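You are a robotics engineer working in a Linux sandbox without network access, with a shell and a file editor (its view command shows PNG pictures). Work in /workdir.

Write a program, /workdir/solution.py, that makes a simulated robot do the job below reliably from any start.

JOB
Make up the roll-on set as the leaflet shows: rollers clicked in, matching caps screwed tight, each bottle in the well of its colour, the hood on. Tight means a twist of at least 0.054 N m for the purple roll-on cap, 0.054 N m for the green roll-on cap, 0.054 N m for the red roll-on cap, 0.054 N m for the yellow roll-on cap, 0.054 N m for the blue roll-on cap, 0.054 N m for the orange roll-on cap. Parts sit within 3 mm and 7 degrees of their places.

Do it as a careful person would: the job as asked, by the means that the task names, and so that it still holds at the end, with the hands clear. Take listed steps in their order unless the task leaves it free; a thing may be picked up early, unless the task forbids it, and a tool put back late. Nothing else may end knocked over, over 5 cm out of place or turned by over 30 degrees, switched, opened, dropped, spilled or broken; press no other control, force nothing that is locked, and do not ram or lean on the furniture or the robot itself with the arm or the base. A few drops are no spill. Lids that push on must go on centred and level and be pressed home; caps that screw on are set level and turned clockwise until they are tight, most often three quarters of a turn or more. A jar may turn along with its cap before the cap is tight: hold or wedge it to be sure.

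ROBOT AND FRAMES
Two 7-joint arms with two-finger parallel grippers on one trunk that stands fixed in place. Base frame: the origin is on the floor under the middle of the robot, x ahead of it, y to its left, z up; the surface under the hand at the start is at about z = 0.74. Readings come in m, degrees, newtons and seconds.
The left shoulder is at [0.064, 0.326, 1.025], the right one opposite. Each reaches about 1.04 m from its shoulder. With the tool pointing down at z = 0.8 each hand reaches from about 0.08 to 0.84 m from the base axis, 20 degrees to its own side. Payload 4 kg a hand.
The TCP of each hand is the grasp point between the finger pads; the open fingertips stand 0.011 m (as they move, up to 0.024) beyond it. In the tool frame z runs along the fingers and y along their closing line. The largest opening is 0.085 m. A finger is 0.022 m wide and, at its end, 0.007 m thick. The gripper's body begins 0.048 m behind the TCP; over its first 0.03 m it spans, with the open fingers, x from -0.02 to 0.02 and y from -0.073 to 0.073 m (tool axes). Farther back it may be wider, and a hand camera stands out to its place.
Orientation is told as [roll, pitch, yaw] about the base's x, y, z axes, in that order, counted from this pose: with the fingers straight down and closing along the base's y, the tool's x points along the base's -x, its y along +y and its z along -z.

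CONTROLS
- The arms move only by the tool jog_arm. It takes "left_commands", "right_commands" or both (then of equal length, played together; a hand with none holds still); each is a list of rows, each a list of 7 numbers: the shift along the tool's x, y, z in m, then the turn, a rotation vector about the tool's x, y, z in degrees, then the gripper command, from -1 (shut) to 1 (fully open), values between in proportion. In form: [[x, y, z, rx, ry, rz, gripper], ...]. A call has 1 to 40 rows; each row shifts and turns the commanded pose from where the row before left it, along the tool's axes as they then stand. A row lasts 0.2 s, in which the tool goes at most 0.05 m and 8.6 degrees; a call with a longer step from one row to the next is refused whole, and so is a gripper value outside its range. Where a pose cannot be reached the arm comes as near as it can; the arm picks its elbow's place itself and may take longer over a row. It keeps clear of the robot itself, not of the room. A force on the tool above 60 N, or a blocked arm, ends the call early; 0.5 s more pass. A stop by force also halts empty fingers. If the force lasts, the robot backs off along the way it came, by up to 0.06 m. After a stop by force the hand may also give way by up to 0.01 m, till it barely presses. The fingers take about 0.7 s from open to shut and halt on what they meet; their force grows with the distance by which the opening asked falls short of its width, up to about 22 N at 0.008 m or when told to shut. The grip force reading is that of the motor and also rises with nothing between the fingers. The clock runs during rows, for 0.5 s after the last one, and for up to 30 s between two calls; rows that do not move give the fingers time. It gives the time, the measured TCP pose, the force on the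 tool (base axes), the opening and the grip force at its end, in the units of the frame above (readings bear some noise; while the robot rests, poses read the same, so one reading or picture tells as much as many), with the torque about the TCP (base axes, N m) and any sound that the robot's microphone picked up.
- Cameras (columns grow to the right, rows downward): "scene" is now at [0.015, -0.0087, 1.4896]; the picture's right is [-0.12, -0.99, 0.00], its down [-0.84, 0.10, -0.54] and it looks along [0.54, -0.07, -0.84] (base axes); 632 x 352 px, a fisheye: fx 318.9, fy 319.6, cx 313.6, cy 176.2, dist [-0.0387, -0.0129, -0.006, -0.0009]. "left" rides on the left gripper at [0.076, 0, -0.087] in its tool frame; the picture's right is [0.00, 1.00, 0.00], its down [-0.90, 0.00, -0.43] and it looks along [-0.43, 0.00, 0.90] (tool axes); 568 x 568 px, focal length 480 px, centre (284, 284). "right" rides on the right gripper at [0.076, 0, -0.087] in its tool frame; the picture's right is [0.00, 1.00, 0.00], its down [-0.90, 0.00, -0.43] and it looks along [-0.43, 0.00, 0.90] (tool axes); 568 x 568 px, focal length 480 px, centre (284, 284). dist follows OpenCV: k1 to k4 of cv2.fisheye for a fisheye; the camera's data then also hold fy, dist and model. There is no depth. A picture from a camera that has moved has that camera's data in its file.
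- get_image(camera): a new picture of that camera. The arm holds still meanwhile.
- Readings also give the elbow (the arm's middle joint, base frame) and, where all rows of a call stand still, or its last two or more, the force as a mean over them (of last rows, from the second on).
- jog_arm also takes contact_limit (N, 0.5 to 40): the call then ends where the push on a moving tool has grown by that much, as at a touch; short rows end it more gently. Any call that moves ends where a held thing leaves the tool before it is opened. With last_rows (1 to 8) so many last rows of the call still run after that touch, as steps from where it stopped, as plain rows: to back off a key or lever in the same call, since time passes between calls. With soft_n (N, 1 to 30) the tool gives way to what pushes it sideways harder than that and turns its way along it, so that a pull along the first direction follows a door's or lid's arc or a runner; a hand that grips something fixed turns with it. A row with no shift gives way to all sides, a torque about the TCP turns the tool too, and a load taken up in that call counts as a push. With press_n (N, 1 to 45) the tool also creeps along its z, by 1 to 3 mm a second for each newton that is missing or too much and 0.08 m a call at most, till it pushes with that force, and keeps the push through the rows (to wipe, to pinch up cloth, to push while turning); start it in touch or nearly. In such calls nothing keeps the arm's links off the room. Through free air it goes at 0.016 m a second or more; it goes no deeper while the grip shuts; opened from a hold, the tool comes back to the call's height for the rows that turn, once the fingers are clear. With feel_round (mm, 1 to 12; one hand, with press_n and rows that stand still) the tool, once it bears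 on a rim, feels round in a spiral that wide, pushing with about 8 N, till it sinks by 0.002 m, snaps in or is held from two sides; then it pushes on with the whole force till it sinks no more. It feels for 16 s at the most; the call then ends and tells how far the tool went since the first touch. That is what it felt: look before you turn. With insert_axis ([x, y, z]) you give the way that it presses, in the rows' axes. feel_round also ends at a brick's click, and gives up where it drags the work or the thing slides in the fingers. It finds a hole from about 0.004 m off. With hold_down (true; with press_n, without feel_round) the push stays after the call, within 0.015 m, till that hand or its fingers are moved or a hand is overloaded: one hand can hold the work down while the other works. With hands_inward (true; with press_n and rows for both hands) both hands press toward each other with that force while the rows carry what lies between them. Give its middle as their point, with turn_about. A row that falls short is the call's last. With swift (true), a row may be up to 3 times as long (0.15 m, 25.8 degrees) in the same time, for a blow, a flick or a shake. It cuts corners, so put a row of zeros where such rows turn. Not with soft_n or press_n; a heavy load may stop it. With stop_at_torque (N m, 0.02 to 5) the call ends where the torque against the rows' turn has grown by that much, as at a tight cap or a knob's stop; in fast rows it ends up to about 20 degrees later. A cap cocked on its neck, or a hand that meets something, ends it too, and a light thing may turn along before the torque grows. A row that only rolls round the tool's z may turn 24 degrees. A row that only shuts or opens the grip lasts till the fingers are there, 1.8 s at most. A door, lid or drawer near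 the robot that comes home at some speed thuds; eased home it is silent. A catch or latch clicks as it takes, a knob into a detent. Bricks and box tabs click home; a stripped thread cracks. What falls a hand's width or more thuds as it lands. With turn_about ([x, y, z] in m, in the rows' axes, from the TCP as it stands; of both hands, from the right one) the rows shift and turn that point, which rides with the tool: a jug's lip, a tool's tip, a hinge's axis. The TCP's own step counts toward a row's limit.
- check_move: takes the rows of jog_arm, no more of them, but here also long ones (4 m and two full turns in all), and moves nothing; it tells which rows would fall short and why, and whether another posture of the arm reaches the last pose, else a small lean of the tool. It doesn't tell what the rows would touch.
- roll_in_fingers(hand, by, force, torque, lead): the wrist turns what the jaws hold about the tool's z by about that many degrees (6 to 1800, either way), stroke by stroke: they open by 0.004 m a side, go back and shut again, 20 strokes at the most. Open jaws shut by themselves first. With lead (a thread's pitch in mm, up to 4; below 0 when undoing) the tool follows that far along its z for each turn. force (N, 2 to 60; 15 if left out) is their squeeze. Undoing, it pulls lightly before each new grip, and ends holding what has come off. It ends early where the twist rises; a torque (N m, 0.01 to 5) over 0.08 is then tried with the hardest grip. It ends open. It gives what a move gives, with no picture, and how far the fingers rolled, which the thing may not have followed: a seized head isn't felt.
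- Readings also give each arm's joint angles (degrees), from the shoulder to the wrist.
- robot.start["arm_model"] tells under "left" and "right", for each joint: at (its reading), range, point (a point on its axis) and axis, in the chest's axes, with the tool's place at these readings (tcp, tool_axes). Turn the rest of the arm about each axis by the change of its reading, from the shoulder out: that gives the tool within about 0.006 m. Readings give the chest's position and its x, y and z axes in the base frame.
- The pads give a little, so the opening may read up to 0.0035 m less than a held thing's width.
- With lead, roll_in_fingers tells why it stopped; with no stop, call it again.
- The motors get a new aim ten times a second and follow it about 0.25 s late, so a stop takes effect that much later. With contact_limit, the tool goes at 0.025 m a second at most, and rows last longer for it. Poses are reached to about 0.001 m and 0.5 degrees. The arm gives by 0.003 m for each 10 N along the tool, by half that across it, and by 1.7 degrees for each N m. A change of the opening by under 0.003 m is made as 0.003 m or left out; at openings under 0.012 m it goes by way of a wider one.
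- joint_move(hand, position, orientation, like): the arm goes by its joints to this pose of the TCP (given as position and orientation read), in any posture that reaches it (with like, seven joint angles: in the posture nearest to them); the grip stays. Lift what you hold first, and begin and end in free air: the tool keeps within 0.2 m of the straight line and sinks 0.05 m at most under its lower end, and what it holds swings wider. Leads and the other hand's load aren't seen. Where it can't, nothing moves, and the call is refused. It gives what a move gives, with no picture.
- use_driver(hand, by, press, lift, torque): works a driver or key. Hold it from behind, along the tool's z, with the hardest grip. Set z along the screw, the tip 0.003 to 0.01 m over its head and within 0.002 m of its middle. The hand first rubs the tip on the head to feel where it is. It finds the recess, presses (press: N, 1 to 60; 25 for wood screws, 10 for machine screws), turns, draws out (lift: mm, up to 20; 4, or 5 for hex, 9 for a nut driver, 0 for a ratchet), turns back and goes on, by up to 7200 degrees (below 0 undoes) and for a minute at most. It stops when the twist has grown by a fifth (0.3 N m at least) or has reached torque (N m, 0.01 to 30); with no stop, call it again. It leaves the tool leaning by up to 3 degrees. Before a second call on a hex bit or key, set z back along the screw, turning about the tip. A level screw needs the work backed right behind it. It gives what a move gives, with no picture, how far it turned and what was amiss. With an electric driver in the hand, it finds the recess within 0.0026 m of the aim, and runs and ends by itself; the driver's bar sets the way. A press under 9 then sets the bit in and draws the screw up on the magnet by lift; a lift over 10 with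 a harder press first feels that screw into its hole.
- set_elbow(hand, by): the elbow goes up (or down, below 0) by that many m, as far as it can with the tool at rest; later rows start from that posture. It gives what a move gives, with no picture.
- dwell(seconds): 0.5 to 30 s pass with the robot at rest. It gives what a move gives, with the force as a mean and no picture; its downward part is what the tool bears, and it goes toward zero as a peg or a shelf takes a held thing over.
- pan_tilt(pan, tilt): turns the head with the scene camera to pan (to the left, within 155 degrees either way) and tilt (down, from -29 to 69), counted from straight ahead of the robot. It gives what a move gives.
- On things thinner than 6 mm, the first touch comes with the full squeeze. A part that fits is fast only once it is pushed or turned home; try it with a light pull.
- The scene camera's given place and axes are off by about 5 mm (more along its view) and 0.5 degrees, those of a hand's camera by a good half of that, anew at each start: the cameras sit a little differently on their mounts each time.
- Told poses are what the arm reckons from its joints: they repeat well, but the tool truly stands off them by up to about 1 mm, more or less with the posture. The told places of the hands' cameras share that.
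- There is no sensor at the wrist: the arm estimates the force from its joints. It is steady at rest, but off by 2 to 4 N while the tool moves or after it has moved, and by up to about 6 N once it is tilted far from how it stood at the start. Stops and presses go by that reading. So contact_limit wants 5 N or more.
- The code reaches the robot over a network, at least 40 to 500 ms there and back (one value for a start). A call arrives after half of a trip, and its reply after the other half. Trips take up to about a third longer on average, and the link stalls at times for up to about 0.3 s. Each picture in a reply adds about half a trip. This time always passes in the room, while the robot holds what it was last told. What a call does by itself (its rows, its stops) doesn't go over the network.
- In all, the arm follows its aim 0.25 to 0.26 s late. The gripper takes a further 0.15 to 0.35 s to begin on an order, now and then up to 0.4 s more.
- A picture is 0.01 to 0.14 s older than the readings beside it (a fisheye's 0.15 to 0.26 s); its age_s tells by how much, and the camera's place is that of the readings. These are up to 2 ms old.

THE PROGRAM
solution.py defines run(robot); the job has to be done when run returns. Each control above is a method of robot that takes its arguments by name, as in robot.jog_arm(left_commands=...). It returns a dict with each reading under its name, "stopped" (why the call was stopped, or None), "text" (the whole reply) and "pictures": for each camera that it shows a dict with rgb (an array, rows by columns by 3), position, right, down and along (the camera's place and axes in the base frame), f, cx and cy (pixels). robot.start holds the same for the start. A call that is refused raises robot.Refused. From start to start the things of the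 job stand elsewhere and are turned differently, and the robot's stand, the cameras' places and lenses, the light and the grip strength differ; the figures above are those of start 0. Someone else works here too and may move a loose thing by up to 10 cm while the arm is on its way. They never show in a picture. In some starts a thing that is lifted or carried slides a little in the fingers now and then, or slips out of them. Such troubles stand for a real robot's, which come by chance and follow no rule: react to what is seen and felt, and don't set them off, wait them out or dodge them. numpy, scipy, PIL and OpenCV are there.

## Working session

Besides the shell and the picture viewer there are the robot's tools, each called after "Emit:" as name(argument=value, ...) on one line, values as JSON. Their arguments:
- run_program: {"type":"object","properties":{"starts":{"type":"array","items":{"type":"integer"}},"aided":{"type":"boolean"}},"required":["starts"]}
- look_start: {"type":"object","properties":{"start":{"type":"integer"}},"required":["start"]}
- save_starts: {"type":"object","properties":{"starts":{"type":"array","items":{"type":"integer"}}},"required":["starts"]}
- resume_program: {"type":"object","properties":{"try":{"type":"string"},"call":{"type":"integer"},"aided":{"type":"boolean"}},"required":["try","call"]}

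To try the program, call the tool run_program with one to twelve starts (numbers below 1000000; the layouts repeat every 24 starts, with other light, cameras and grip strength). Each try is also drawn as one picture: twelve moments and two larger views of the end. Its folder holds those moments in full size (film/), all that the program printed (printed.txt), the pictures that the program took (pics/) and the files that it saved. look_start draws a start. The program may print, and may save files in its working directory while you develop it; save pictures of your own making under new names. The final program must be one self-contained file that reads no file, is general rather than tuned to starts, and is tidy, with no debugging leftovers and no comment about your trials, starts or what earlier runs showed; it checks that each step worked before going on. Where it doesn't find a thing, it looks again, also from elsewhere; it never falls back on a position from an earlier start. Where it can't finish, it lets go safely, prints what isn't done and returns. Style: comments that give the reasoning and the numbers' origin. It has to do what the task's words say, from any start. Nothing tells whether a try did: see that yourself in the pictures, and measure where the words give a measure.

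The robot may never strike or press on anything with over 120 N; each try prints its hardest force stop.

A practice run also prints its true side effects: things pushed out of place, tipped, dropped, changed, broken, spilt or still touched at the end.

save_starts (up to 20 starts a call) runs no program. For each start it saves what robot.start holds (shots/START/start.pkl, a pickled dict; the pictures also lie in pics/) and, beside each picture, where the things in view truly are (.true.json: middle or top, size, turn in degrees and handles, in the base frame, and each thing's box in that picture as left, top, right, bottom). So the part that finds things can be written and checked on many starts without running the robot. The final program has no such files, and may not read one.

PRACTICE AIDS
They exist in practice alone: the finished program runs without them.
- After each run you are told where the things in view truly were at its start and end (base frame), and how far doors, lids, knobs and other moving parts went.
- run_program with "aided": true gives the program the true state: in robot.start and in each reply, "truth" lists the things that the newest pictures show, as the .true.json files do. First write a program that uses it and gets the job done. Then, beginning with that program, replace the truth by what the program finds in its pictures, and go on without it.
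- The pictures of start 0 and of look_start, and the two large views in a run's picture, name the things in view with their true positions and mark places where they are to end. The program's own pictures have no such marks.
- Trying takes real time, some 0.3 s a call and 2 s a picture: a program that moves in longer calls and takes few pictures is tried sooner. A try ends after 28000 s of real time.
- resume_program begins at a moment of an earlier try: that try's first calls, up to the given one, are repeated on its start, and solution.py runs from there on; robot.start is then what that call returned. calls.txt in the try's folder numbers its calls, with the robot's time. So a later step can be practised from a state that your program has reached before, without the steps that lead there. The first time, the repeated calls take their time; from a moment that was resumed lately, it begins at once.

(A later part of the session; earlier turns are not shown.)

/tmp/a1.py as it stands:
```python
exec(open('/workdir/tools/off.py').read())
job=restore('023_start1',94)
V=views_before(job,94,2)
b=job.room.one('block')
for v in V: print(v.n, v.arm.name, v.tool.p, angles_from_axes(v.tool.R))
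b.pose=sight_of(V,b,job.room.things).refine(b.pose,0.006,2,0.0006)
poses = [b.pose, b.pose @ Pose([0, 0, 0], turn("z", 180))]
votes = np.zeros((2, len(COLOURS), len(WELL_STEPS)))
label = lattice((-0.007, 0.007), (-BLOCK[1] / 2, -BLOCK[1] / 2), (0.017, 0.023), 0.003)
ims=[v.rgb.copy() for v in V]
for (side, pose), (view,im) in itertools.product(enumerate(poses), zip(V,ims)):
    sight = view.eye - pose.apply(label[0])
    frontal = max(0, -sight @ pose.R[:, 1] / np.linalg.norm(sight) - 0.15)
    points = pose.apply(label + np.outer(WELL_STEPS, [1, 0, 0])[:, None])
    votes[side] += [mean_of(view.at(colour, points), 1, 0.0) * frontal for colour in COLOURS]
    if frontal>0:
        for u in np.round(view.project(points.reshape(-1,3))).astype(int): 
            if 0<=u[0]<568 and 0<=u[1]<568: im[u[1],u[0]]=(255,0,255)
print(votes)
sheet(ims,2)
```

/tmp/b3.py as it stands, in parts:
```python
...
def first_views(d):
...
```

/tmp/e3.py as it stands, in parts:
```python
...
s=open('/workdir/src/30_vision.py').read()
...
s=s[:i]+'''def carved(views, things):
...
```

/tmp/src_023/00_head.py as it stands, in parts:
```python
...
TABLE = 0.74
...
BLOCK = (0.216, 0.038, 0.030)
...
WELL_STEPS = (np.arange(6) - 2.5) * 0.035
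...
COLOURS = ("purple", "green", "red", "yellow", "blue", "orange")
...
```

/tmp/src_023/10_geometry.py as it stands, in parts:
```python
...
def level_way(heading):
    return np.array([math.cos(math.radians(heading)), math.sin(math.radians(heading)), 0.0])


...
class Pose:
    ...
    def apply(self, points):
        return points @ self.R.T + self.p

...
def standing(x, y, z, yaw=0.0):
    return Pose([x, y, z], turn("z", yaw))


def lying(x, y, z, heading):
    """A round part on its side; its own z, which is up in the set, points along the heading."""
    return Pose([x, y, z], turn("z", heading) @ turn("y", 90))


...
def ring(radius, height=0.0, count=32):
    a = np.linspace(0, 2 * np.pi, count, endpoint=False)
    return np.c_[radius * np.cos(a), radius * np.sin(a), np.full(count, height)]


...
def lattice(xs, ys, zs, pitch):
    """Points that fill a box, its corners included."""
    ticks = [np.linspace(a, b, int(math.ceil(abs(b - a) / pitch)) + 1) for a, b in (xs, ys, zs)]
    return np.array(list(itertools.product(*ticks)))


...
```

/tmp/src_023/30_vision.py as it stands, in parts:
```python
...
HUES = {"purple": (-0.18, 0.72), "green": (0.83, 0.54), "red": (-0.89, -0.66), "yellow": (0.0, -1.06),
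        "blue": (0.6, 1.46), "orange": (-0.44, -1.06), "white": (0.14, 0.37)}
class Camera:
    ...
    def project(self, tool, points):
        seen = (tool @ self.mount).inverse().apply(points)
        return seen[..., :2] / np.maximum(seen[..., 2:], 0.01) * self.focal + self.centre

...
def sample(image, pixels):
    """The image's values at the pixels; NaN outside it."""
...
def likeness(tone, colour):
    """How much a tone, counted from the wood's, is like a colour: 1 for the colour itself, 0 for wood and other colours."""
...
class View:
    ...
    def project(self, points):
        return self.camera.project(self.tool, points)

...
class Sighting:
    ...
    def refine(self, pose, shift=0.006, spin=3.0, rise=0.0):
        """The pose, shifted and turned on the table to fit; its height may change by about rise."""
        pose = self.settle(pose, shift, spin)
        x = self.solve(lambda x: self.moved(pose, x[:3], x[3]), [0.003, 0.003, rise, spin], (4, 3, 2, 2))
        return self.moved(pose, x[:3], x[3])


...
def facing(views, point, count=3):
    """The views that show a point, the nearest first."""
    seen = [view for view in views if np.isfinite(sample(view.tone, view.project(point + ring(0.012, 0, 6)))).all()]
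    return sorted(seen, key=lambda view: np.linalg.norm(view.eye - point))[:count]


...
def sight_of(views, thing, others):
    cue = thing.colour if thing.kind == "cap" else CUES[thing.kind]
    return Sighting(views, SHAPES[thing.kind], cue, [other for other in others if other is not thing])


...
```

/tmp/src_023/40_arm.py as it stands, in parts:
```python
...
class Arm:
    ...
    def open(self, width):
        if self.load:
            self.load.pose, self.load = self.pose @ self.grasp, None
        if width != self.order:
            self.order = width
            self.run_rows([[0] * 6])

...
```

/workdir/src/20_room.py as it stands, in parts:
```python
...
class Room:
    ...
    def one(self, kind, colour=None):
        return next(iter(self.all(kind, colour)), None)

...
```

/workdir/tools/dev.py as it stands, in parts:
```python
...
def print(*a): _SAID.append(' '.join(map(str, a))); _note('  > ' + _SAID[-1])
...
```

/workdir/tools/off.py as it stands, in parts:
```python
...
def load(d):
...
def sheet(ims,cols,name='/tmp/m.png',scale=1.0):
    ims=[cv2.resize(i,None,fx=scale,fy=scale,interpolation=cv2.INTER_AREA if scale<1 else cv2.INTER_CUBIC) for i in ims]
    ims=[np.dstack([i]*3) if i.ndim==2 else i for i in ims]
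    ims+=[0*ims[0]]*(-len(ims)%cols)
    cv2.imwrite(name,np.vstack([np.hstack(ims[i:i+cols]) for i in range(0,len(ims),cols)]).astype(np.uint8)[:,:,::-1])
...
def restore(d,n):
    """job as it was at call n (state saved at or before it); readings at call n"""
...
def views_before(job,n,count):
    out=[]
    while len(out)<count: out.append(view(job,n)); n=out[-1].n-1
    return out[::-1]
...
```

Emit:
run_program(starts=[1,12,13,14,15,16], aided=true)

```text
start 1: the program ran to its end; ended at 1357 s after 556 calls; force stops 0; side effects: none; picture: runs/026_start1/film.png
truly, at the start (base frame, m): dark wooden plinth middle [0.7, -0.075, 0.747], turned -92.0 degrees; bamboo well block middle [0.576, 0.002, 0.755], turned 89.0 degrees; purple lavender roll-on bottle middle [0.603, 0.142, 0.771], turned 79.0 degrees; green tea tree roll-on bottle middle [0.465, 0.119, 0.771], turned 58.0 degrees; red rosehip roll-on bottle middle [0.729, 0.137, 0.771], turned 123.0 degrees; yellow chamomile roll-on bottle middle [0.487, 0.05, 0.771], turned -125.0 degrees; blue juniper roll-on bottle middle [0.65, 0.227, 0.771], turned -28.0 degrees; orange neroli roll-on bottle middle [0.616, 0.313, 0.771], turned -132.0 degrees; clear display hood middle [0.789, -0.021, 0.794], turned -90.0 degrees; white roller insert middle [0.573, -0.157, 0.746], turned 108.0 degrees; white roller insert middle [0.568, -0.319, 0.746], turned 30.0 degrees; white roller insert middle [0.545, -0.219, 0.746], turned 145.0 degrees; white roller insert middle [0.619, -0.281, 0.746], turned -94.0 degrees; white roller insert middle [0.762, -0.275, 0.746], turned -50.0 degrees; white roller insert middle [0.509, -0.123, 0.746], turned 146.0 degrees; purple roll-on cap middle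 [0.59, -0.203, 0.75], turned 139.0 degrees
truly, at the end (base frame, m): dark wooden plinth middle [0.7, -0.075, 0.747], turned -92.0 degrees; bamboo well block middle [0.576, 0.002, 0.755], turned 89.0 degrees; purple lavender roll-on bottle middle [0.603, 0.142, 0.771], turned 79.0 degrees; green tea tree roll-on bottle middle [0.465, 0.119, 0.771], turned 58.0 degrees; red rosehip roll-on bottle middle [0.729, 0.137, 0.771], turned 123.0 degrees; yellow chamomile roll-on bottle middle [0.487, 0.05, 0.771], turned -125.0 degrees; blue juniper roll-on bottle middle [0.65, 0.227, 0.771], turned -28.0 degrees; orange neroli roll-on bottle middle [0.616, 0.313, 0.771], turned -132.0 degrees; clear display hood middle [0.789, -0.021, 0.794], turned -90.0 degrees; white roller insert middle [0.568, -0.319, 0.746], turned 30.0 degrees; white roller insert middle [0.509, -0.123, 0.746], turned 146.0 degrees; purple roll-on cap middle [0.59, -0.203, 0.75], turned 139.0 degrees; green roll-on cap middle [0.636, 0.099, 0.75], turned -135.0 degrees; red roll-on cap middle [0.523, 0.114, 0.75], turned -57.0 degrees; blue roll-on cap middle [0.512, -0.064, 0.75], turned -153.0 degrees; ring rest middle [0.595, -0.445, 0.748], turned -90.0 degrees
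calls 556 | the block's labels cannot be read; looki | the block's labels cannot be read; looki | the block's labels cannot be read; looki | the block's labels cannot be read; looki | the block's labels cannot be read; looki | the block's labels cannot be read; looki | not done: fit the block

start 12: the program ran to its end; ended at 2976 s after 1460 calls; force stops 0; side effects: none; picture: runs/026_start12/film.png
truly, at the start (base frame, m): dark wooden plinth middle [0.674, -0.074, 0.747], turned -90.0 degrees; bamboo well block middle [0.585, -0.087, 0.755], turned -87.0 degrees; purple lavender roll-on bottle middle [0.447, 0.23, 0.771], turned -44.0 degrees; green tea tree roll-on bottle middle [0.71, 0.076, 0.771], turned 42.0 degrees; red rosehip roll-on bottle middle [0.566, 0.198, 0.771], turned -56.0 degrees; yellow chamomile roll-on bottle middle [0.639, 0.15, 0.771], turned -53.0 degrees; blue juniper roll-on bottle middle [0.698, 0.125, 0.771], turned -160.0 degrees; orange neroli roll-on bottle middle [0.625, 0.08, 0.771], turned -57.0 degrees; clear display hood middle [0.765, -0.068, 0.794], turned -94.0 degrees; white roller insert middle [0.723, -0.232, 0.746], turned 81.0 degrees; white roller insert middle [0.527, -0.181, 0.746], turned -29.0 degrees; white roller insert middle [0.503, -0.316, 0.746], turned -61.0 degrees; white roller insert middle [0.498, -0.108, 0.746], turned -144.0 degrees; white roller insert middle [0.472, -0.044, 0.746], turned -154.0 degrees; white roller insert middle [0.779, -0.223, 0.746], turned 120.0 degrees; purple roll-on cap middle [0.446, -0.172, 0.75], turned 20.0 degrees
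truly, at the end (base frame, m): dark wooden plinth middle [0.675, -0.074, 0.747], turned -90.0 degrees; bamboo well block middle [0.675, -0.074, 0.762], turned -90.0 degrees; yellow chamomile roll-on bottle middle [0.674, -0.092, 0.788], turned -57.0 degrees; blue juniper roll-on bottle middle [0.675, -0.127, 0.788], turned -144.0 degrees; orange neroli roll-on bottle middle [0.674, -0.162, 0.788], turned 24.0 degrees; clear display hood middle [0.675, -0.074, 0.808], turned -90.0 degrees; green roll-on cap middle [0.675, -0.022, 0.822], turned -179.0 degrees; yellow roll-on cap middle [0.674, -0.092, 0.822], turned 172.0 degrees; blue roll-on cap middle [0.675, -0.127, 0.822], turned 164.0 degrees; orange roll-on cap middle [0.674, -0.162, 0.822], turned 173.0 degrees; ring rest middle [0.595, -0.495, 0.748], turned -90.0 degrees; purple scent flask middle [0.65, -0.58, 0.779], turned -90.0 degrees; tall gold cap middle [0.595, -0.68, 0.757], turned -90.0 degrees
calls 1460 | the fingers did not get the roller; look | the right hand does not feel the table;

start 13: the program ran to its end; ended at 2799 s after 1384 calls; force stops 0; side effects: none; picture: runs/026_start13/film.png
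truly, at the start (base frame, m): dark wooden plinth middle [0.676, -0.083, 0.747], turned -93.0 degrees; bamboo well block middle [0.598, -0.108, 0.755], turned -87.0 degrees; purple lavender roll-on bottle middle [0.652, 0.223, 0.771], turned -133.0 degrees; green tea tree roll-on bottle middle [0.755, 0.15, 0.771], turned -78.0 degrees; red rosehip roll-on bottle middle [0.695, 0.227, 0.771], turned -97.0 degrees; yellow chamomile roll-on bottle middle [0.656, 0.143, 0.771], turned -154.0 degrees; blue juniper roll-on bottle middle [0.762, 0.106, 0.771], turned -25.0 degrees; orange neroli roll-on bottle middle [0.47, 0.129, 0.771], turned -52.0 degrees; clear display hood middle [0.793, -0.109, 0.794], turned -89.0 degrees; white roller insert middle [0.726, -0.244, 0.746], turned -38.0 degrees; white roller insert middle [0.408, -0.313, 0.746], turned 124.0 degrees; white roller insert middle [0.502, -0.093, 0.746], turned -168.0 degrees; white roller insert middle [0.747, -0.31, 0.746], turned -117.0 degrees; white roller insert middle [0.457, -0.232, 0.746], turned 178.0 degrees; white roller insert middle [0.601, -0.292, 0.746], turned 177.0 degrees; purple roll-on cap middle [0.524, -0.026, 0.75], turned -94.0 degrees
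truly, at the end (base frame, m): dark wooden plinth middle [0.68, -0.083, 0.747], turned -93.0 degrees; bamboo well block middle [0.68, -0.082, 0.762], turned -93.0 degrees; yellow chamomile roll-on bottle middle [0.679, -0.1, 0.788], turned -152.0 degrees; blue juniper roll-on bottle middle [0.677, -0.134, 0.788], turned 73.0 degrees; orange neroli roll-on bottle middle [0.676, -0.17, 0.788], turned 32.0 degrees; clear display hood middle [0.681, -0.082, 0.808], turned -93.0 degrees; purple roll-on cap middle [0.684, 0.005, 0.822], turned -171.0 degrees; green roll-on cap middle [0.683, -0.03, 0.822], turned 120.0 degrees; yellow roll-on cap middle [0.679, -0.1, 0.822], turned 170.0 degrees; blue roll-on cap middle [0.677, -0.134, 0.822], turned 178.0 degrees; orange roll-on cap middle [0.676, -0.17, 0.822], turned 167.0 degrees; ring rest middle [0.595, -0.495, 0.748], turned -90.0 degrees; purple scent flask middle [0.65, -0.58, 0.779], turned -90.0 degrees; tall gold cap middle [0.595, -0.68, 0.757], turned -90.0 degrees
calls 1384 | the green bottle is nowhere to be seen;  | the green cap is not where it was; looki

start 14: the program ran to its end; ended at 3084 s after 1352 calls; force stops 0; side effects: none; picture: runs/026_start14/film.png
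truly, at the start (base frame, m): dark wooden plinth middle [0.615, -0.081, 0.747], turned -83.0 degrees; bamboo well block middle [0.535, -0.346, 0.755], turned 82.0 degrees; purple lavender roll-on bottle middle [0.606, 0.124, 0.771], turned 42.0 degrees; green tea tree roll-on bottle middle [0.616, 0.083, 0.771], turned 180.0 degrees; red rosehip roll-on bottle middle [0.481, 0.016, 0.771], turned 116.0 degrees; yellow chamomile roll-on bottle middle [0.568, 0.273, 0.771], turned 97.0 degrees; blue juniper roll-on bottle middle [0.645, 0.205, 0.771], turned -64.0 degrees; orange neroli roll-on bottle middle [0.505, 0.171, 0.771], turned -4.0 degrees; clear display hood middle [0.715, -0.082, 0.794], turned -94.0 degrees; white roller insert middle [0.415, -0.087, 0.746], turned 166.0 degrees; white roller insert middle [0.752, -0.242, 0.746], turned 152.0 degrees; white roller insert middle [0.54, -0.079, 0.746], turned -111.0 degrees; white roller insert middle [0.482, -0.103, 0.746], turned -134.0 degrees; white roller insert middle [0.543, -0.121, 0.746], turned -167.0 degrees; purple roll-on cap middle [0.535, -0.029, 0.75], turned -48.0 degrees; green roll-on cap middle [0.567, 0.319, 0.75], turned 173.0 degrees
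truly, at the end (base frame, m): dark wooden plinth middle [0.617, -0.082, 0.747], turned -83.0 degrees; bamboo well block middle [0.617, -0.082, 0.762], turned -83.0 degrees; yellow chamomile roll-on bottle middle [0.619, -0.099, 0.788], turned -164.0 degrees; blue juniper roll-on bottle middle [0.623, -0.134, 0.788], turned -100.0 degrees; orange neroli roll-on bottle middle [0.628, -0.168, 0.788], turned 78.0 degrees; clear display hood middle [0.617, -0.081, 0.808], turned -83.0 degrees; yellow roll-on cap middle [0.619, -0.099, 0.822], turned -170.0 degrees; blue roll-on cap middle [0.623, -0.134, 0.822], turned -170.0 degrees; orange roll-on cap middle [0.628, -0.168, 0.822], turned -172.0 degrees; white neck ring middle [0.545, -0.495, 0.756], turned -90.0 degrees; ring rest middle [0.545, -0.495, 0.748], turned -90.0 degrees; purple scent flask middle [0.6, -0.58, 0.779], turned -90.0 degrees; tall gold cap middle [0.545, -0.68, 0.757], turned -90.0 degrees; purple tester lipstick middle [0.622, 0.586, 0.777], turned -98.0 degrees; gold collar middle [0.625, -0.498, 0.747], turned -90.0 degrees; roller holder middle [0.625, -0.315, 0.747], turned -90.0 degrees
calls 1352 | the fingers did not get the roller; look

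start 15: the program ran to its end; ended at 4428 s after 2078 calls; force stops 0; side effects: none; picture: runs/026_start15/film.png
truly, at the start (base frame, m): dark wooden plinth middle [0.703, -0.075, 0.747], turned -86.0 degrees; bamboo well block middle [0.596, -0.028, 0.755], turned -93.0 degrees; purple lavender roll-on bottle middle [0.772, -0.055, 0.771], turned -54.0 degrees; green tea tree roll-on bottle middle [0.722, 0.143, 0.771], turned 123.0 degrees; red rosehip roll-on bottle middle [0.714, 0.209, 0.771], turned 45.0 degrees; yellow chamomile roll-on bottle middle [0.415, 0.058, 0.771], turned -29.0 degrees; blue juniper roll-on bottle middle [0.732, 0.093, 0.771], turned 133.0 degrees; orange neroli roll-on bottle middle [0.773, 0.151, 0.771], turned -32.0 degrees; clear display hood middle [0.835, -0.09, 0.794], turned -90.0 degrees; white roller insert middle [0.788, -0.387, 0.746], turned -30.0 degrees; white roller insert middle [0.743, -0.225, 0.746], turned 83.0 degrees; white roller insert middle [0.625, -0.282, 0.746], turned 78.0 degrees; white roller insert middle [0.524, -0.453, 0.746], turned -108.0 degrees; white roller insert middle [0.773, -0.147, 0.746], turned -152.0 degrees; white roller insert middle [0.549, -0.168, 0.746], turned -153.0 degrees; purple roll-on cap middle [0.441, -0.328, 0.75], turned 155.0 degrees
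truly, at the end (base frame, m): dark wooden plinth middle [0.708, -0.074, 0.747], turned -85.0 degrees; bamboo well block middle [0.708, -0.074, 0.762], turned -85.0 degrees; purple lavender roll-on bottle middle [0.7, 0.013, 0.788], turned -50.0 degrees; green tea tree roll-on bottle middle [0.703, -0.022, 0.788], turned 103.0 degrees; red rosehip roll-on bottle middle [0.706, -0.057, 0.788], turned 1.0 degrees; yellow chamomile roll-on bottle middle [0.709, -0.092, 0.788], turned 63.0 degrees; clear display hood middle [0.844, -0.092, 0.794], turned -85.0 degrees; purple roll-on cap middle [0.7, 0.013, 0.822], turned -174.0 degrees; green roll-on cap middle [0.703, -0.022, 0.822], turned -170.0 degrees; red roll-on cap middle [0.706, -0.057, 0.822], turned 177.0 degrees; yellow roll-on cap middle [0.709, -0.092, 0.822], turned 178.0 degrees; blue roll-on cap middle [0.713, -0.127, 0.822], turned 161.0 degrees; ring rest middle [0.645, -0.495, 0.748], turned -90.0 degrees
calls 2078 | the hood is not where it was; looking ag | the hood is not where it was; looking ag | the hood is not where it was; looking ag | the yellow cap does not come tight; look | the hood is not where it was; looking ag | the hood is not where it was; looking ag | not done: fit the hood

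start 16: the program ran to its end; ended at 2551 s after 1303 calls; force stops 0; side effects: none; picture: runs/026_start16/film.png
truly, at the start (base frame, m): dark wooden plinth middle [0.625, 0.01, 0.747], turned -90.0 degrees; bamboo well block middle [0.464, -0.023, 0.755], turned 114.0 degrees; purple lavender roll-on bottle middle [0.79, 0.385, 0.771], turned 98.0 degrees; green tea tree roll-on bottle middle [0.53, 0.244, 0.771], turned -72.0 degrees; red rosehip roll-on bottle middle [0.66, 0.168, 0.771], turned 176.0 degrees; yellow chamomile roll-on bottle middle [0.533, 0.159, 0.771], turned 76.0 degrees; blue juniper roll-on bottle middle [0.486, 0.171, 0.771], turned -2.0 degrees; orange neroli roll-on bottle middle [0.612, 0.256, 0.771], turned -93.0 degrees; clear display hood middle [0.745, 0.026, 0.794], turned -89.0 degrees; white roller insert middle [0.515, -0.251, 0.746], turned -99.0 degrees; white roller insert middle [0.558, 0.074, 0.746], turned 117.0 degrees; white roller insert middle [0.502, -0.194, 0.746], turned -178.0 degrees; white roller insert middle [0.69, -0.376, 0.746], turned 155.0 degrees; white roller insert middle [0.763, -0.238, 0.746], turned 158.0 degrees; white roller insert middle [0.72, -0.172, 0.746], turned -62.0 degrees; purple roll-on cap middle [0.467, -0.249, 0.75], turned 22.0 degrees
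truly, at the end (base frame, m): dark wooden plinth middle [0.626, 0.011, 0.747], turned -90.0 degrees; bamboo well block middle [0.626, 0.011, 0.762], turned -90.0 degrees; purple lavender roll-on bottle middle [0.626, 0.098, 0.788], turned 101.0 degrees; green tea tree roll-on bottle middle [0.626, 0.063, 0.788], turned 7.0 degrees; red rosehip roll-on bottle middle [0.626, 0.028, 0.788], turned -101.0 degrees; yellow chamomile roll-on bottle middle [0.626, -0.007, 0.788], turned 167.0 degrees; blue juniper roll-on bottle middle [0.626, -0.042, 0.788], turned 85.0 degrees; orange neroli roll-on bottle middle [0.626, -0.077, 0.788], turned -8.0 degrees; clear display hood middle [0.625, 0.01, 0.808], turned -90.0 degrees; purple roll-on cap middle [0.626, 0.098, 0.822], turned -177.0 degrees; green roll-on cap middle [0.626, 0.063, 0.822], turned -173.0 degrees; red roll-on cap middle [0.626, 0.028, 0.822], turned 176.0 degrees; yellow roll-on cap middle [0.626, -0.007, 0.822], turned -163.0 degrees; blue roll-on cap middle [0.626, -0.042, 0.822], turned 178.0 degrees; orange roll-on cap middle [0.626, -0.077, 0.822], turned -179.0 degrees; black spray button middle [0.522, -0.52, 0.746], turned -90.0 degrees
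calls 1303 |
```

```bash
cd /workdir; sort -k2 -n /tmp/mem.log | tail -1; for s in 12 13 14 15; do echo "== $s"; grep -B4 -A1 '!!' runs/026_start$s/notes.txt | grep -v "stock\|  > \|lead" | cut -c1-170; done
```

```text
08:56:36 2061 344:python3.13 336:python3.13 322:python3.13 
== 12
fit roller blue  (call 507, t=877, real 756, cpu 92)
  plan ASIDE (0.52,0.00) roller (0.723,-0.232) right (90, 0, 0) cost 8.1
  locate [517] roller contrast 0.65 err [-0.4  0.4  0.5] tilt 90
  table [525] -0.0 (vision -0.1)
  !! [527] the fingers did not get the roller
--
fit roller blue  (call 608, t=1054, real 885, cpu 125)
  plan roller (0.665,-0.236) right (0, 0, 5) cost 8.6
  locate [614] roller contrast 0.56 err [-0.2 -0.6  0.3] tilt 90
  !! [626] the right hand does not feel the table
== 13
  align [140] moved [-0.4  0.2  0.1] yaw -0.00 contrast 0.61 err [-1.1 -0.2 -0. ] yaw -0.8 tilt 0
  down [145] -0.3
  lowered [145] [ 0.4 -0.4 -0.3]
fit bottle green  (call 147, t=293, real 349, cpu 68)
  !! [147] the green bottle is nowhere to be seen
--
  down [719] 0.7
  lowered [719] [-0.4 -0.1  0.7]
fit cap green  (call 721, t=1260, real 992, cpu 121)
  !! [730] the green cap is not where it was
== 14
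fit roller purple  (call 301, t=618, real 564, cpu 77)
  plan roller (0.415,-0.086) right (0, -3, 0) cost 0.2
  locate [308] roller contrast 0.58 err [-0.   0.   1.1] tilt 90
  table [316] 0.1 (vision 0.4)
  !! [318] the fingers did not get the roller
--
  locate [782] green cap contrast 0.44 err [ 0.4 -0.6 -0.8] h -0 tilt 90
  table [790] 0.0 (vision -0.6)
  !! [796] joint_move was refused: it found no way there; nothing moved
  align [803] moved [-0.4 -0.6 -0.5] yaw -0.00 contrast 0.15 err [-0.6 -0.4 -0.5] tilt 0
== 15
press roller blue  (call 577, t=1053, real 837, cpu 97)
     [585 jog_arm] stopped in row 18 (right hand): the force on the tool changed by as much as was asked; the ['heard: snap'] z=0.8430 F=[-2.5, -0.4, -2.2] 
fit roller orange  (call 587, t=1070, real 848, cpu 98)
  plan ASIDE (0.52,0.24) hood (0.816,-0.088) right (120, 20, 0) cost 2.6
  !! [596] the hood is not where it was
--
fit roller orange  (call 673, t=1240, real 959, cpu 122)
  plan ASIDE (0.56,0.24) hood (0.810,-0.074) right (90, 20, 0) cost 4.0
  !! [679] the hood is not where it was
--
fit roller orange  (call 756, t=1414, real 1074, cpu 149)
  plan ASIDE (0.56,0.24) hood (0.816,-0.089) right (90, 20, 0) cost 5.1
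  !! [762] the hood is not where it was
--
     [1368 roll_in_fingers]   z=0.8602 F=[-3.4, 0.1, -0.9] 360.0
     [1369 roll_in_fingers] the twist at the wrist rose to the torque asked for  z=0.8599 F=[-1.7, 0.1, -0.9] 2.0
     [1370 roll_in_fingers] the twist at the wrist rose to the torque asked for  z=0.8597 F=[-2.0, 0.1, -0.4] 2.0
  align [1377] moved [-0.7  0.6 -4.3] yaw 0.00 contrast 0.63 err [-0.6  0.2 -0.3] tilt 0
  !! [1377] the yellow cap does not come tight
--
  align [1611] moved [0.5 0.5 0.4] yaw -0.00 contrast 0.67 err [0.5 1.1 0.4] tilt 0
fit hood None  (call 1619, t=3535, real 2602, cpu 225)
  align [1631] moved [0.9 0.7 0.5] yaw 0.23 contrast 0.47 err [0.6 0.5 0.5] yaw 0.0 tilt 0
  plan hood (0.815,-0.116) right (90, 20, 0) cost 1.8
  !! [1637] the hood is not where it was
--
fit hood None  (call 1714, t=3712, real 2710, cpu 239)
  align [1719] moved [-0.4  0.9  0.6] yaw -0.41 contrast 0.52 err [0.4 1.3 0.6] yaw -0.0 tilt 0
  plan hood (0.829,-0.093) right (90, 20, 0) cost 2.6
  !! [1725] the hood is not where it was
--
fit hood None  (call 1801, t=3880, real 2805, cpu 251)
  align [1806] moved [ 0.1 -0.8  0.5] yaw 0.05 contrast 0.51 err [0.8 0.5 0.5] yaw 0.0 tilt 0
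  plan hood (0.818,-0.059) right (90, 20, 0) cost 4.1
  !! [1812] the hood is not where it was
--
fit hood None  (call 1889, t=4049, real 2905, cpu 265)
  align [1894] moved [ 0.  -0.4  0.6] yaw -0.04 contrast 0.51 err [0.5 0.8 0.6] yaw 0.0 tilt 0
  plan hood (0.816,-0.040) right (105, 20, 0) cost 4.0
  !! [1900] the hood is not where it was
--
fit hood None  (call 1976, t=4214, real 3005, cpu 279)
  align [1981] moved [-1.   1.1  0.6] yaw 0.00 contrast 0.53 err [0.4 1.3 0.6] yaw 0.0 tilt 0
  plan hood (0.831,-0.120) right (120, 20, 0) cost 4.7
  !! [1987] the hood is not where it was
--
fit hood None  (call 2065, t=4387, real 3111, cpu 297)
  align [2070] moved [-0.1 -0.3  0.6] yaw 0.06 contrast 0.53 err [0.4 0.9 0.6] yaw 0.1 tilt 0
  plan hood (0.698,-0.100) right (180, 20, 0) cost 6.4
  !! [2076] the hood is not where it was
```

```bash
cd /workdir; head -14 runs/026_start1/notes.txt | cut -c1-100; sed -i "s/023_start1',94/026_start1',N/; s/views_before(job,94,2)/views_before(job,N,2)/; 1a N=int(sys.argv[1])" /tmp/a1.py; N=$(grep -m1 -o '!! \[[0-9]*' runs/026_start1/notes.txt | grep -o '[0-9]*'); OMP_NUM_THREADS=1 python /tmp/a1.py $N
```

```text
survey   (call 0, t=0, real 0, cpu 1)
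  missed []
  lead 0.52
  lead -0.05
  lead 0.12
  lead -0.09
  lead 0.00
  lead 0.00
  lead -0.04
  lead 0.08
  stock block(0.576,0.002), plinth(0.700,-0.092), hood(0.790,-0.021), purple cap(0.590,-0.203L), gre
fit block None  (call 79, t=170, real 262, cpu 63)
  locate [95] block contrast 0.70 err [ 0.4 -0.7  0.1] yaw -0.3 tilt 0
  !! [95] the block's labels cannot be read
88 left [0.4789 0.0047 0.8442] [0.100000000000022, 59.999999999999986, 178.70000000000002]
95 left [ 0.6275 -0.0001  0.878 ] [3.571691389389489e-18, -10.0, 178.8]
[[[0.     0.     0.     0.     0.     0.    ]
  [0.     0.     0.     0.     0.     0.    ]
  [0.0046 0.0032 0.0035 0.0031 0.0043 0.0037]
  [0.0578 0.0651 0.0616 0.0626 0.0539 0.0583]
  [0.     0.     0.     0.     0.     0.    ]
  [0.093  0.094  0.0983 0.1032 0.1067 0.1075]]

 [[0.0199 0.     0.     0.     0.0003 0.    ]
  [0.     0.0402 0.     0.     0.0001 0.    ]
  [0.     0.     0.2257 0.     0.     0.0006]
  [0.     0.     0.     0.3368 0.     0.012 ]
  [0.     0.     0.     0.     0.3562 0.    ]
  [0.     0.     0.0103 0.0356 0.     0.3782]]]
```

View /tmp/m.png

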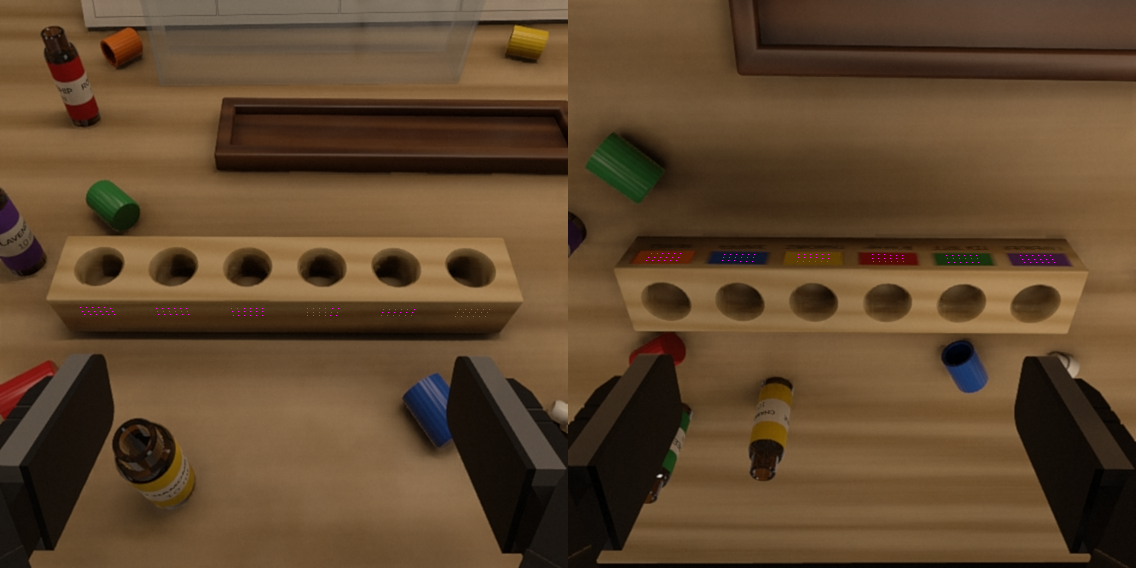

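```bash
cd /workdir; cat > /tmp/lb.py <<'E'
exec(open('/workdir/tools/off.py').read())
import re
for d in sorted(os.listdir('/workdir/runs')):
    if d[:3] not in ('022','023','026'): continue
    m=re.search(r'locate \[(\d+)\] block',open(f'/workdir/runs/{d}/notes.txt').read())
    if not m: continue
    N=int(m.group(1)); job=restore(d,N); V=views_before(job,N,2); b=job.room.one('block')
    T=[t for t in V[-1].truth+V[0].truth if 'well block' in t['name']][0]
    pose=sight_of(V,b,job.room.things).refine(standing(*T['centre'][:2],TABLE,T['yaw']),0.003,2,0.0006)
    label = lattice((-0.007, 0.007), (-BLOCK[1] / 2, -BLOCK[1] / 2), (0.017, 0.023), 0.003)
    for view in V:
        sight = view.eye - pose.apply(label[0]); frontal = -sight @ pose.R[:, 1] / np.linalg.norm(sight)
        if frontal<0.15: continue
        points = pose.apply(label + np.outer(WELL_STEPS, [1, 0, 0])[:, None])
        tone=np.nanmedian(sample(view.tone,view.project(points)),1)-view.camera.wood
        ref=np.nanmedian(sample(view.tone,view.project(points+[0,0,-0.016])).reshape(-1,3),0)-view.camera.wood
        print('%-12s %.2f'%(d,frontal),' '.join('(%5.2f %5.2f)'%tuple(t[1:]) for t in tone),' ref %5.2f %5.2f %5.2f'%tuple(ref))
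print(HUES)
E
OMP_NUM_THREADS=1 python /tmp/lb.py 2>&1 | grep -v Warn
```

```text
022_start11  0.53 (-0.41  0.54) ( 0.85  0.19) (-1.37 -1.39) (-0.09 -1.74) ( 0.58  1.51) (-0.64 -1.72)  ref -1.05 -0.15 -0.42
Traceback (most recent call last):
  File "/tmp/lb.py", line 7, in <module>
    N=int(m.group(1)); job=restore(d,N); V=views_before(job,N,2); b=job.room.one('block')
                                           ~~~~~~~~~~~~^^^^^^^^^
  File "<string>", line 70, in views_before
TypeError: 'View' object is not callable
```

```bash
cd /workdir; sed -i 's/for view in V:/for vw in V:/; s/view\.eye/vw.eye/g; s/view\.tone/vw.tone/g; s/view\.project/vw.project/g; s/view\.camera/vw.camera/g' /tmp/lb.py; OMP_NUM_THREADS=1 python /tmp/lb.py 2>&1 | grep -v Warn
```

```text
022_start11  0.53 (-0.41  0.54) ( 0.85  0.19) (-1.37 -1.39) (-0.09 -1.74) ( 0.58  1.51) (-0.64 -1.72)  ref -1.05 -0.15 -0.42
022_start2   0.51 (-0.34  0.80) ( 1.02  0.49) (-1.37 -1.23) (-0.06 -1.59) ( 0.64  1.65) (-0.55 -1.52)  ref -0.83 -0.07 -0.19
022_start2   0.53 (-0.34  0.80) ( 1.04  0.56) (-1.34 -1.17) (-0.06 -1.53) ( 0.70  1.72) (-0.54 -1.56)  ref -0.65 -0.04 -0.14
022_start3   0.53 (-0.38  0.56) ( 0.83  0.28) (-1.34 -1.32) (-0.12 -1.62) ( 0.53  1.46) (-0.64 -1.61)  ref -1.05 -0.13 -0.29
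022_start4   0.52 (-0.36  0.74) ( 0.98  0.47) (-1.40 -1.30) (-0.08 -1.69) ( 0.63  1.59) (-0.61 -1.77)  ref -0.81 -0.10 -0.25
022_start8   0.51 (-0.35  0.62) ( 0.91  0.35) (-1.32 -1.24) (-0.09 -1.57) ( 0.59  1.48) (-0.59 -1.57)  ref -0.77 -0.10 -0.29
022_start8   0.53 (-0.35  0.64) ( 0.94  0.37) (-1.32 -1.25) (-0.08 -1.56) ( 0.60  1.49) (-0.57 -1.57)  ref -0.72 -0.09 -0.28
022_start9   0.53 (-0.34  0.72) ( 0.95  0.45) (-1.36 -1.22) (-0.07 -1.59) ( 0.62  1.63) (-0.63 -1.53)  ref -0.95 -0.08 -0.23
022_start9   0.51 (-0.36  0.73) ( 0.92  0.42) (-1.35 -1.20) (-0.09 -1.52) ( 0.64  1.66) (-0.63 -1.61)  ref -1.09 -0.09 -0.22
023_start0   0.53 (-0.38  0.58) ( 0.90  0.29) (-1.35 -1.33) (-0.12 -1.67) ( 0.50  1.37) (-0.65 -1.68)  ref -1.13 -0.12 -0.33
023_start6   0.51 (-0.39  0.65) ( 0.94  0.37) (-1.34 -1.26) (-0.09 -1.66) ( 0.61  1.56) (-0.61 -1.58)  ref -0.92 -0.10 -0.26
023_start8   0.51 (-0.35  0.62) ( 0.91  0.33) (-1.32 -1.28) (-0.09 -1.58) ( 0.57  1.45) (-0.59 -1.54)  ref -0.80 -0.11 -0.31
023_start8   0.53 (-0.35  0.63) ( 0.91  0.36) (-1.30 -1.23) (-0.08 -1.52) ( 0.58  1.47) (-0.56 -1.53)  ref -0.62 -0.09 -0.25
026_start1   0.53 (-0.43  0.53) ( 0.86  0.20) (-1.41 -1.39) (-0.12 -1.69) ( 0.55  1.49) (-0.67 -1.64)  ref -1.01 -0.16 -0.43
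026_start12  0.51 (-0.38  0.73) ( 0.99  0.43) (-1.38 -1.29) (-0.06 -1.60) ( 0.66  1.67) (-0.58 -1.60)  ref -0.59 -0.08 -0.21
026_start13  0.53 (-0.37  0.62) ( 0.92  0.32) (-1.33 -1.29) (-0.08 -1.64) ( 0.59  1.45) (-0.54 -1.63)  ref -0.68 -0.09 -0.30
026_start14  0.52 (-0.39  0.57) ( 0.83  0.23) (-1.33 -1.33) (-0.09 -1.54) ( 0.55  1.48) (-0.66 -1.58)  ref -1.24 -0.14 -0.35
026_start15  0.53 (-0.29  0.84) ( 1.04  0.59) (-1.25 -1.04) (-0.00 -1.39) ( 0.63  1.65) (-0.52 -1.37)  ref -0.52 -0.01 -0.06
026_start16  0.53 (-0.38  0.57) ( 0.84  0.25) (-1.30 -1.27) (-0.10 -1.59) ( 0.52  1.43) (-0.65 -1.60)  ref -1.20 -0.13 -0.34
{'purple': (-0.18, 0.72), 'green': (0.83, 0.54), 'red': (-0.89, -0.66), 'yellow': (0.0, -1.06), 'blue': (0.6, 1.46), 'orange': (-0.44, -1.06), 'white': (0.14, 0.37)}
```

```bash
cd /workdir; cat > /tmp/cs.py <<'E'
import re,glob,sys,collections,numpy as np
R=collections.defaultdict(list)
for f in sorted(sum([glob.glob(f'/workdir/runs/{r}_*/notes.txt') for r in sys.argv[1:]],[])):
    d=f.split('/')[3]; step=''
    for l in open(f):
        m=re.match(r'(fit|press|tighten) (\w+)',l)
        if m: step=m.group(1)+' '+m.group(2); k=0
        m=re.match(r'\s+locate \[(\d+)\] (.*) contrast ([-\d.]+)',l)
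        if m: R['locate '+(m.group(2) if 'cap' in m.group(2) else m.group(2).split()[-1])].append((float(m.group(3)),d[1:3]+'_'+d[9:],m.group(1)))
        m=re.match(r'\s+align \[(\d+)\].* contrast ([-\d.]+)',l)
        if m: R['align '+step].append((float(m.group(2)),d[1:3]+'_'+d[9:],m.group(1)))
for k,v in sorted(R.items()):
    v.sort(); print('%-22s n=%3d med %.2f |'%(k,len(v),v[len(v)//2][0]),' '.join('%.2f:%s@%s'%x for x in v[:5]))
E
python /tmp/cs.py 022 023 026; cat /tmp/b3.py
```

```text
align fit block        n= 15 med 0.68 | 0.50:22_2@121 0.52:26_15@96 0.57:23_6@94 0.58:22_9@118 0.64:26_12@97
align fit bottle       n= 84 med 0.60 | 0.46:26_13@282 0.47:22_8@335 0.48:22_11@268 0.48:22_2@336 0.49:23_8@308
align fit cap          n= 78 med 0.56 | 0.15:26_14@803 0.21:22_3@870 0.27:22_3@910 0.29:26_14@846 0.31:23_0@1083
align fit hood         n= 22 med 0.54 | 0.35:22_9@1602 0.39:22_9@1440 0.41:22_9@1840 0.45:22_9@1755 0.47:26_15@1631
align fit roller       n= 87 med 0.68 | 0.48:22_8@782 0.50:26_14@479 0.52:22_2@675 0.53:22_8@576 0.53:22_8@990
align tighten cap      n=209 med 0.61 | 0.39:26_13@1104 0.40:26_13@1119 0.41:22_11@1119 0.41:23_8@1045 0.41:26_14@1205
locate block           n= 42 med 0.70 | 0.62:22_9@124 0.62:26_13@94 0.64:23_8@106 0.64:26_14@95 0.65:22_11@106
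locate blue cap        n= 27 med 0.63 | 0.47:23_0@1145 0.55:22_9@1006 0.55:26_12@1006 0.57:26_12@1013 0.58:22_2@952
locate bottle          n= 84 med 0.56 | 0.24:22_11@312 0.30:22_4@428 0.33:26_16@221 0.35:22_4@493 0.40:22_3@293
locate green cap       n= 27 med 0.41 | 0.26:26_13@813 0.30:22_11@742 0.30:22_11@749 0.32:23_6@764 0.32:26_13@820
locate hood            n= 19 med 0.79 | 0.35:22_9@1846 0.48:22_9@1338 0.48:22_9@1608 0.50:22_9@493 0.72:26_12@1429
locate orange cap      n= 27 med 0.74 | 0.57:26_12@1073 0.58:26_12@1080 0.62:22_9@1051 0.63:23_0@1224 0.65:26_13@981
locate purple cap      n= 27 med 0.48 | 0.37:22_11@704 0.39:26_13@683 0.40:23_0@969 0.42:26_12@829 0.43:23_8@697
locate red cap         n= 26 med 0.56 | 0.34:22_9@919 0.38:22_11@786 0.43:26_13@853 0.44:22_11@793 0.47:22_9@926
locate roller          n=110 med 0.54 | 0.20:22_8@1192 0.37:23_0@892 0.40:23_8@616 0.40:26_14@651 0.41:26_13@446
locate yellow cap      n= 27 med 0.69 | 0.43:22_9@963 0.49:22_9@970 0.56:22_2@916 0.58:26_14@861 0.63:23_8@829
exec(open('/workdir/tools/off.py').read())
import resource
KEY={'block':'well block','roller':'insert','cap':'roll-on cap','bottle':'roll-on bottle','hood':'display hood','plinth':'plinth'}
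def first_views(d):
    L=readlog(d); job=Job(FakeRobot(L[0][2])); job.L=L; ns=[i for i,l in enumerate(L) if l[0]=='get_image'][:21]
    for a in job.arms:
        shots=[]
        for n in ns:
            if L[n][1]['camera']==a.name: at(job,n); shots.append((L[n][2]['pictures'][a.name]['rgb'],a.pose))
        calibrate(a.camera,shots)
    V=[view(job,n) for n in ns]; job.L=None
    return job,V
if __name__=='__main__':
  M=pickle.load(open('/tmp/mounts.pkl','rb'))
  for d in sys.argv[1:]:
    job,V=first_views(d); t0=time.process_time(); job.take_stock(V); T={(t['name'],tuple(t['centre'])):t for v in V for t in v.truth}; bad=[]
    for t in job.room.things:
        c=[x for x in T.values() if KEY[t.kind] in x['name'] and (t.colour or '') in x['name']]
        e=min([1000*np.linalg.norm((t.middle-x['centre'])[:2]) for x in c],default=-1)
        if not 0<=e<2.5: bad.append((str(t),round(e,1),np.round(t.middle[:2],3).tolist()))
    print(d,len(job.room.things),'%.0fs'%(time.process_time()-t0),'MB',resource.getrusage(0).ru_maxrss//1024,bad,[np.round(1000*(a.camera.mount.p-M[d,a.name][0]),2).tolist() for a in job.arms if (d,a.name) in M],flush=True)
```

```bash
cd /workdir; cat > /tmp/hs.py <<'E'
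exec(open('/tmp/b3.py').read().split("if __name__")[0])
out={}
for d in sys.argv[1:]:
    job,V=first_views(d)
    T={(t['name'],tuple(t['centre'])):t for v in V for t in v.truth}
    for t in T.values():
        c=t['name'].split()[0]
        if 'roll-on cap' in t['name']:
            pose=lying(*(np.array(t['centre'])-level_way(t['yaw'])*0.0125)[:2],TABLE+0.0098,t['yaw']); kind='cap'; hs=(0.006,0.0125,0.019); r=0.0098
        elif 'roll-on bottle' in t['name']:
            pose=standing(*t['centre'][:2],TABLE); kind='bottle'; hs=(0.009,0.013,0.039,0.043); r=0.01
        else: continue
        for v in facing(V,np.array(t['centre']),9 if kind=='bottle' else 4):
            for h in hs:
                P=pose.apply(ring(r,h,24)); N=ring(1.0,0,24)@pose.R.T; s=v.eye-P; f=(s*N).sum(1)/np.linalg.norm(s,axis=1)
                tone=sample(v.tone,v.project(P[f>0.4]))-v.camera.wood
                out.setdefault((d,kind,c),[]).append(tone[np.isfinite(tone[:,0])])
pickle.dump({k:np.vstack(v) for k,v in out.items()},open('/tmp/hues.pkl','wb'))
E
OMP_NUM_THREADS=1 python /tmp/hs.py $(ls runs | grep '^02[2-6]') 2>&1 | grep -v Warn | tail -3
cat > /tmp/hp.py <<'E'
exec(open('/workdir/tools/off.py').read())
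H=pickle.load(open('/tmp/hues.pkl','rb')); ims=[]
COL={'purple':(150,50,200),'green':(0,170,0),'red':(230,0,0),'yellow':(200,200,0),'blue':(0,60,255),'orange':(255,130,0)}
def px(g,b): return int(300+g*170),int(380-b*170)
for kind in ('cap','bottle'):
    im=np.full((760,600,3),255,np.uint8)
    gg,bb=np.meshgrid((np.arange(600)-300)/170,(380-np.arange(760))/170)
    for c in COLOURS:
        like=likeness(np.dstack([0*gg,gg,bb]),c); im[like>0.5]=(225,225,225)
    for (d,k,c),t in H.items():
        if k==kind:
            for x in t[::3]: cv2.circle(im,px(*x[1:]),0,COL[c],-1)
    for (d,k,c),t in H.items():
        if k==kind and len(t): cv2.circle(im,px(*np.median(t,0)[1:]),2,(0,0,0),-1)
    for c,h in HUES.items(): cv2.drawMarker(im,px(*h),(0,0,0),cv2.MARKER_CROSS,14)
    cv2.drawMarker(im,px(0,0),(0,0,0),cv2.MARKER_CROSS,30); ims.append(im)
    for c in COLOURS:
        M=np.array([np.median(t,0) for (d,k,cc),t in H.items() if k==kind and cc==c and len(t)]); print(kind,c,M.mean(0).round(2),M.std(0).round(2))
sheet(ims,2)
E
python /tmp/hp.py
```

```text
cap purple [-0.22 -0.23  0.73] [0.06 0.02 0.03]
cap green [-0.51  0.88  0.53] [0.05 0.04 0.03]
cap red [-0.43 -1.04 -0.84] [0.06 0.08 0.08]
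cap yellow [ 0.04 -0.01 -1.15] [0.07 0.01 0.07]
cap blue [-0.33  0.6   1.49] [0.07 0.03 0.06]
cap orange [-0.15 -0.46 -1.16] [0.05 0.01 0.07]
bottle purple [-0.65 -0.31  0.67] [0.16 0.03 0.08]
bottle green [-0.95  0.86  0.39] [0.09 0.07 0.06]
bottle red [-0.84 -1.21 -1.1 ] [0.17 0.1  0.14]
bottle yellow [-0.36 -0.07 -1.38] [0.07 0.02 0.07]
bottle blue [-0.79  0.58  1.52] [0.09 0.06 0.1 ]
bottle orange [-0.55 -0.56 -1.4 ] [0.11 0.03 0.09]
```

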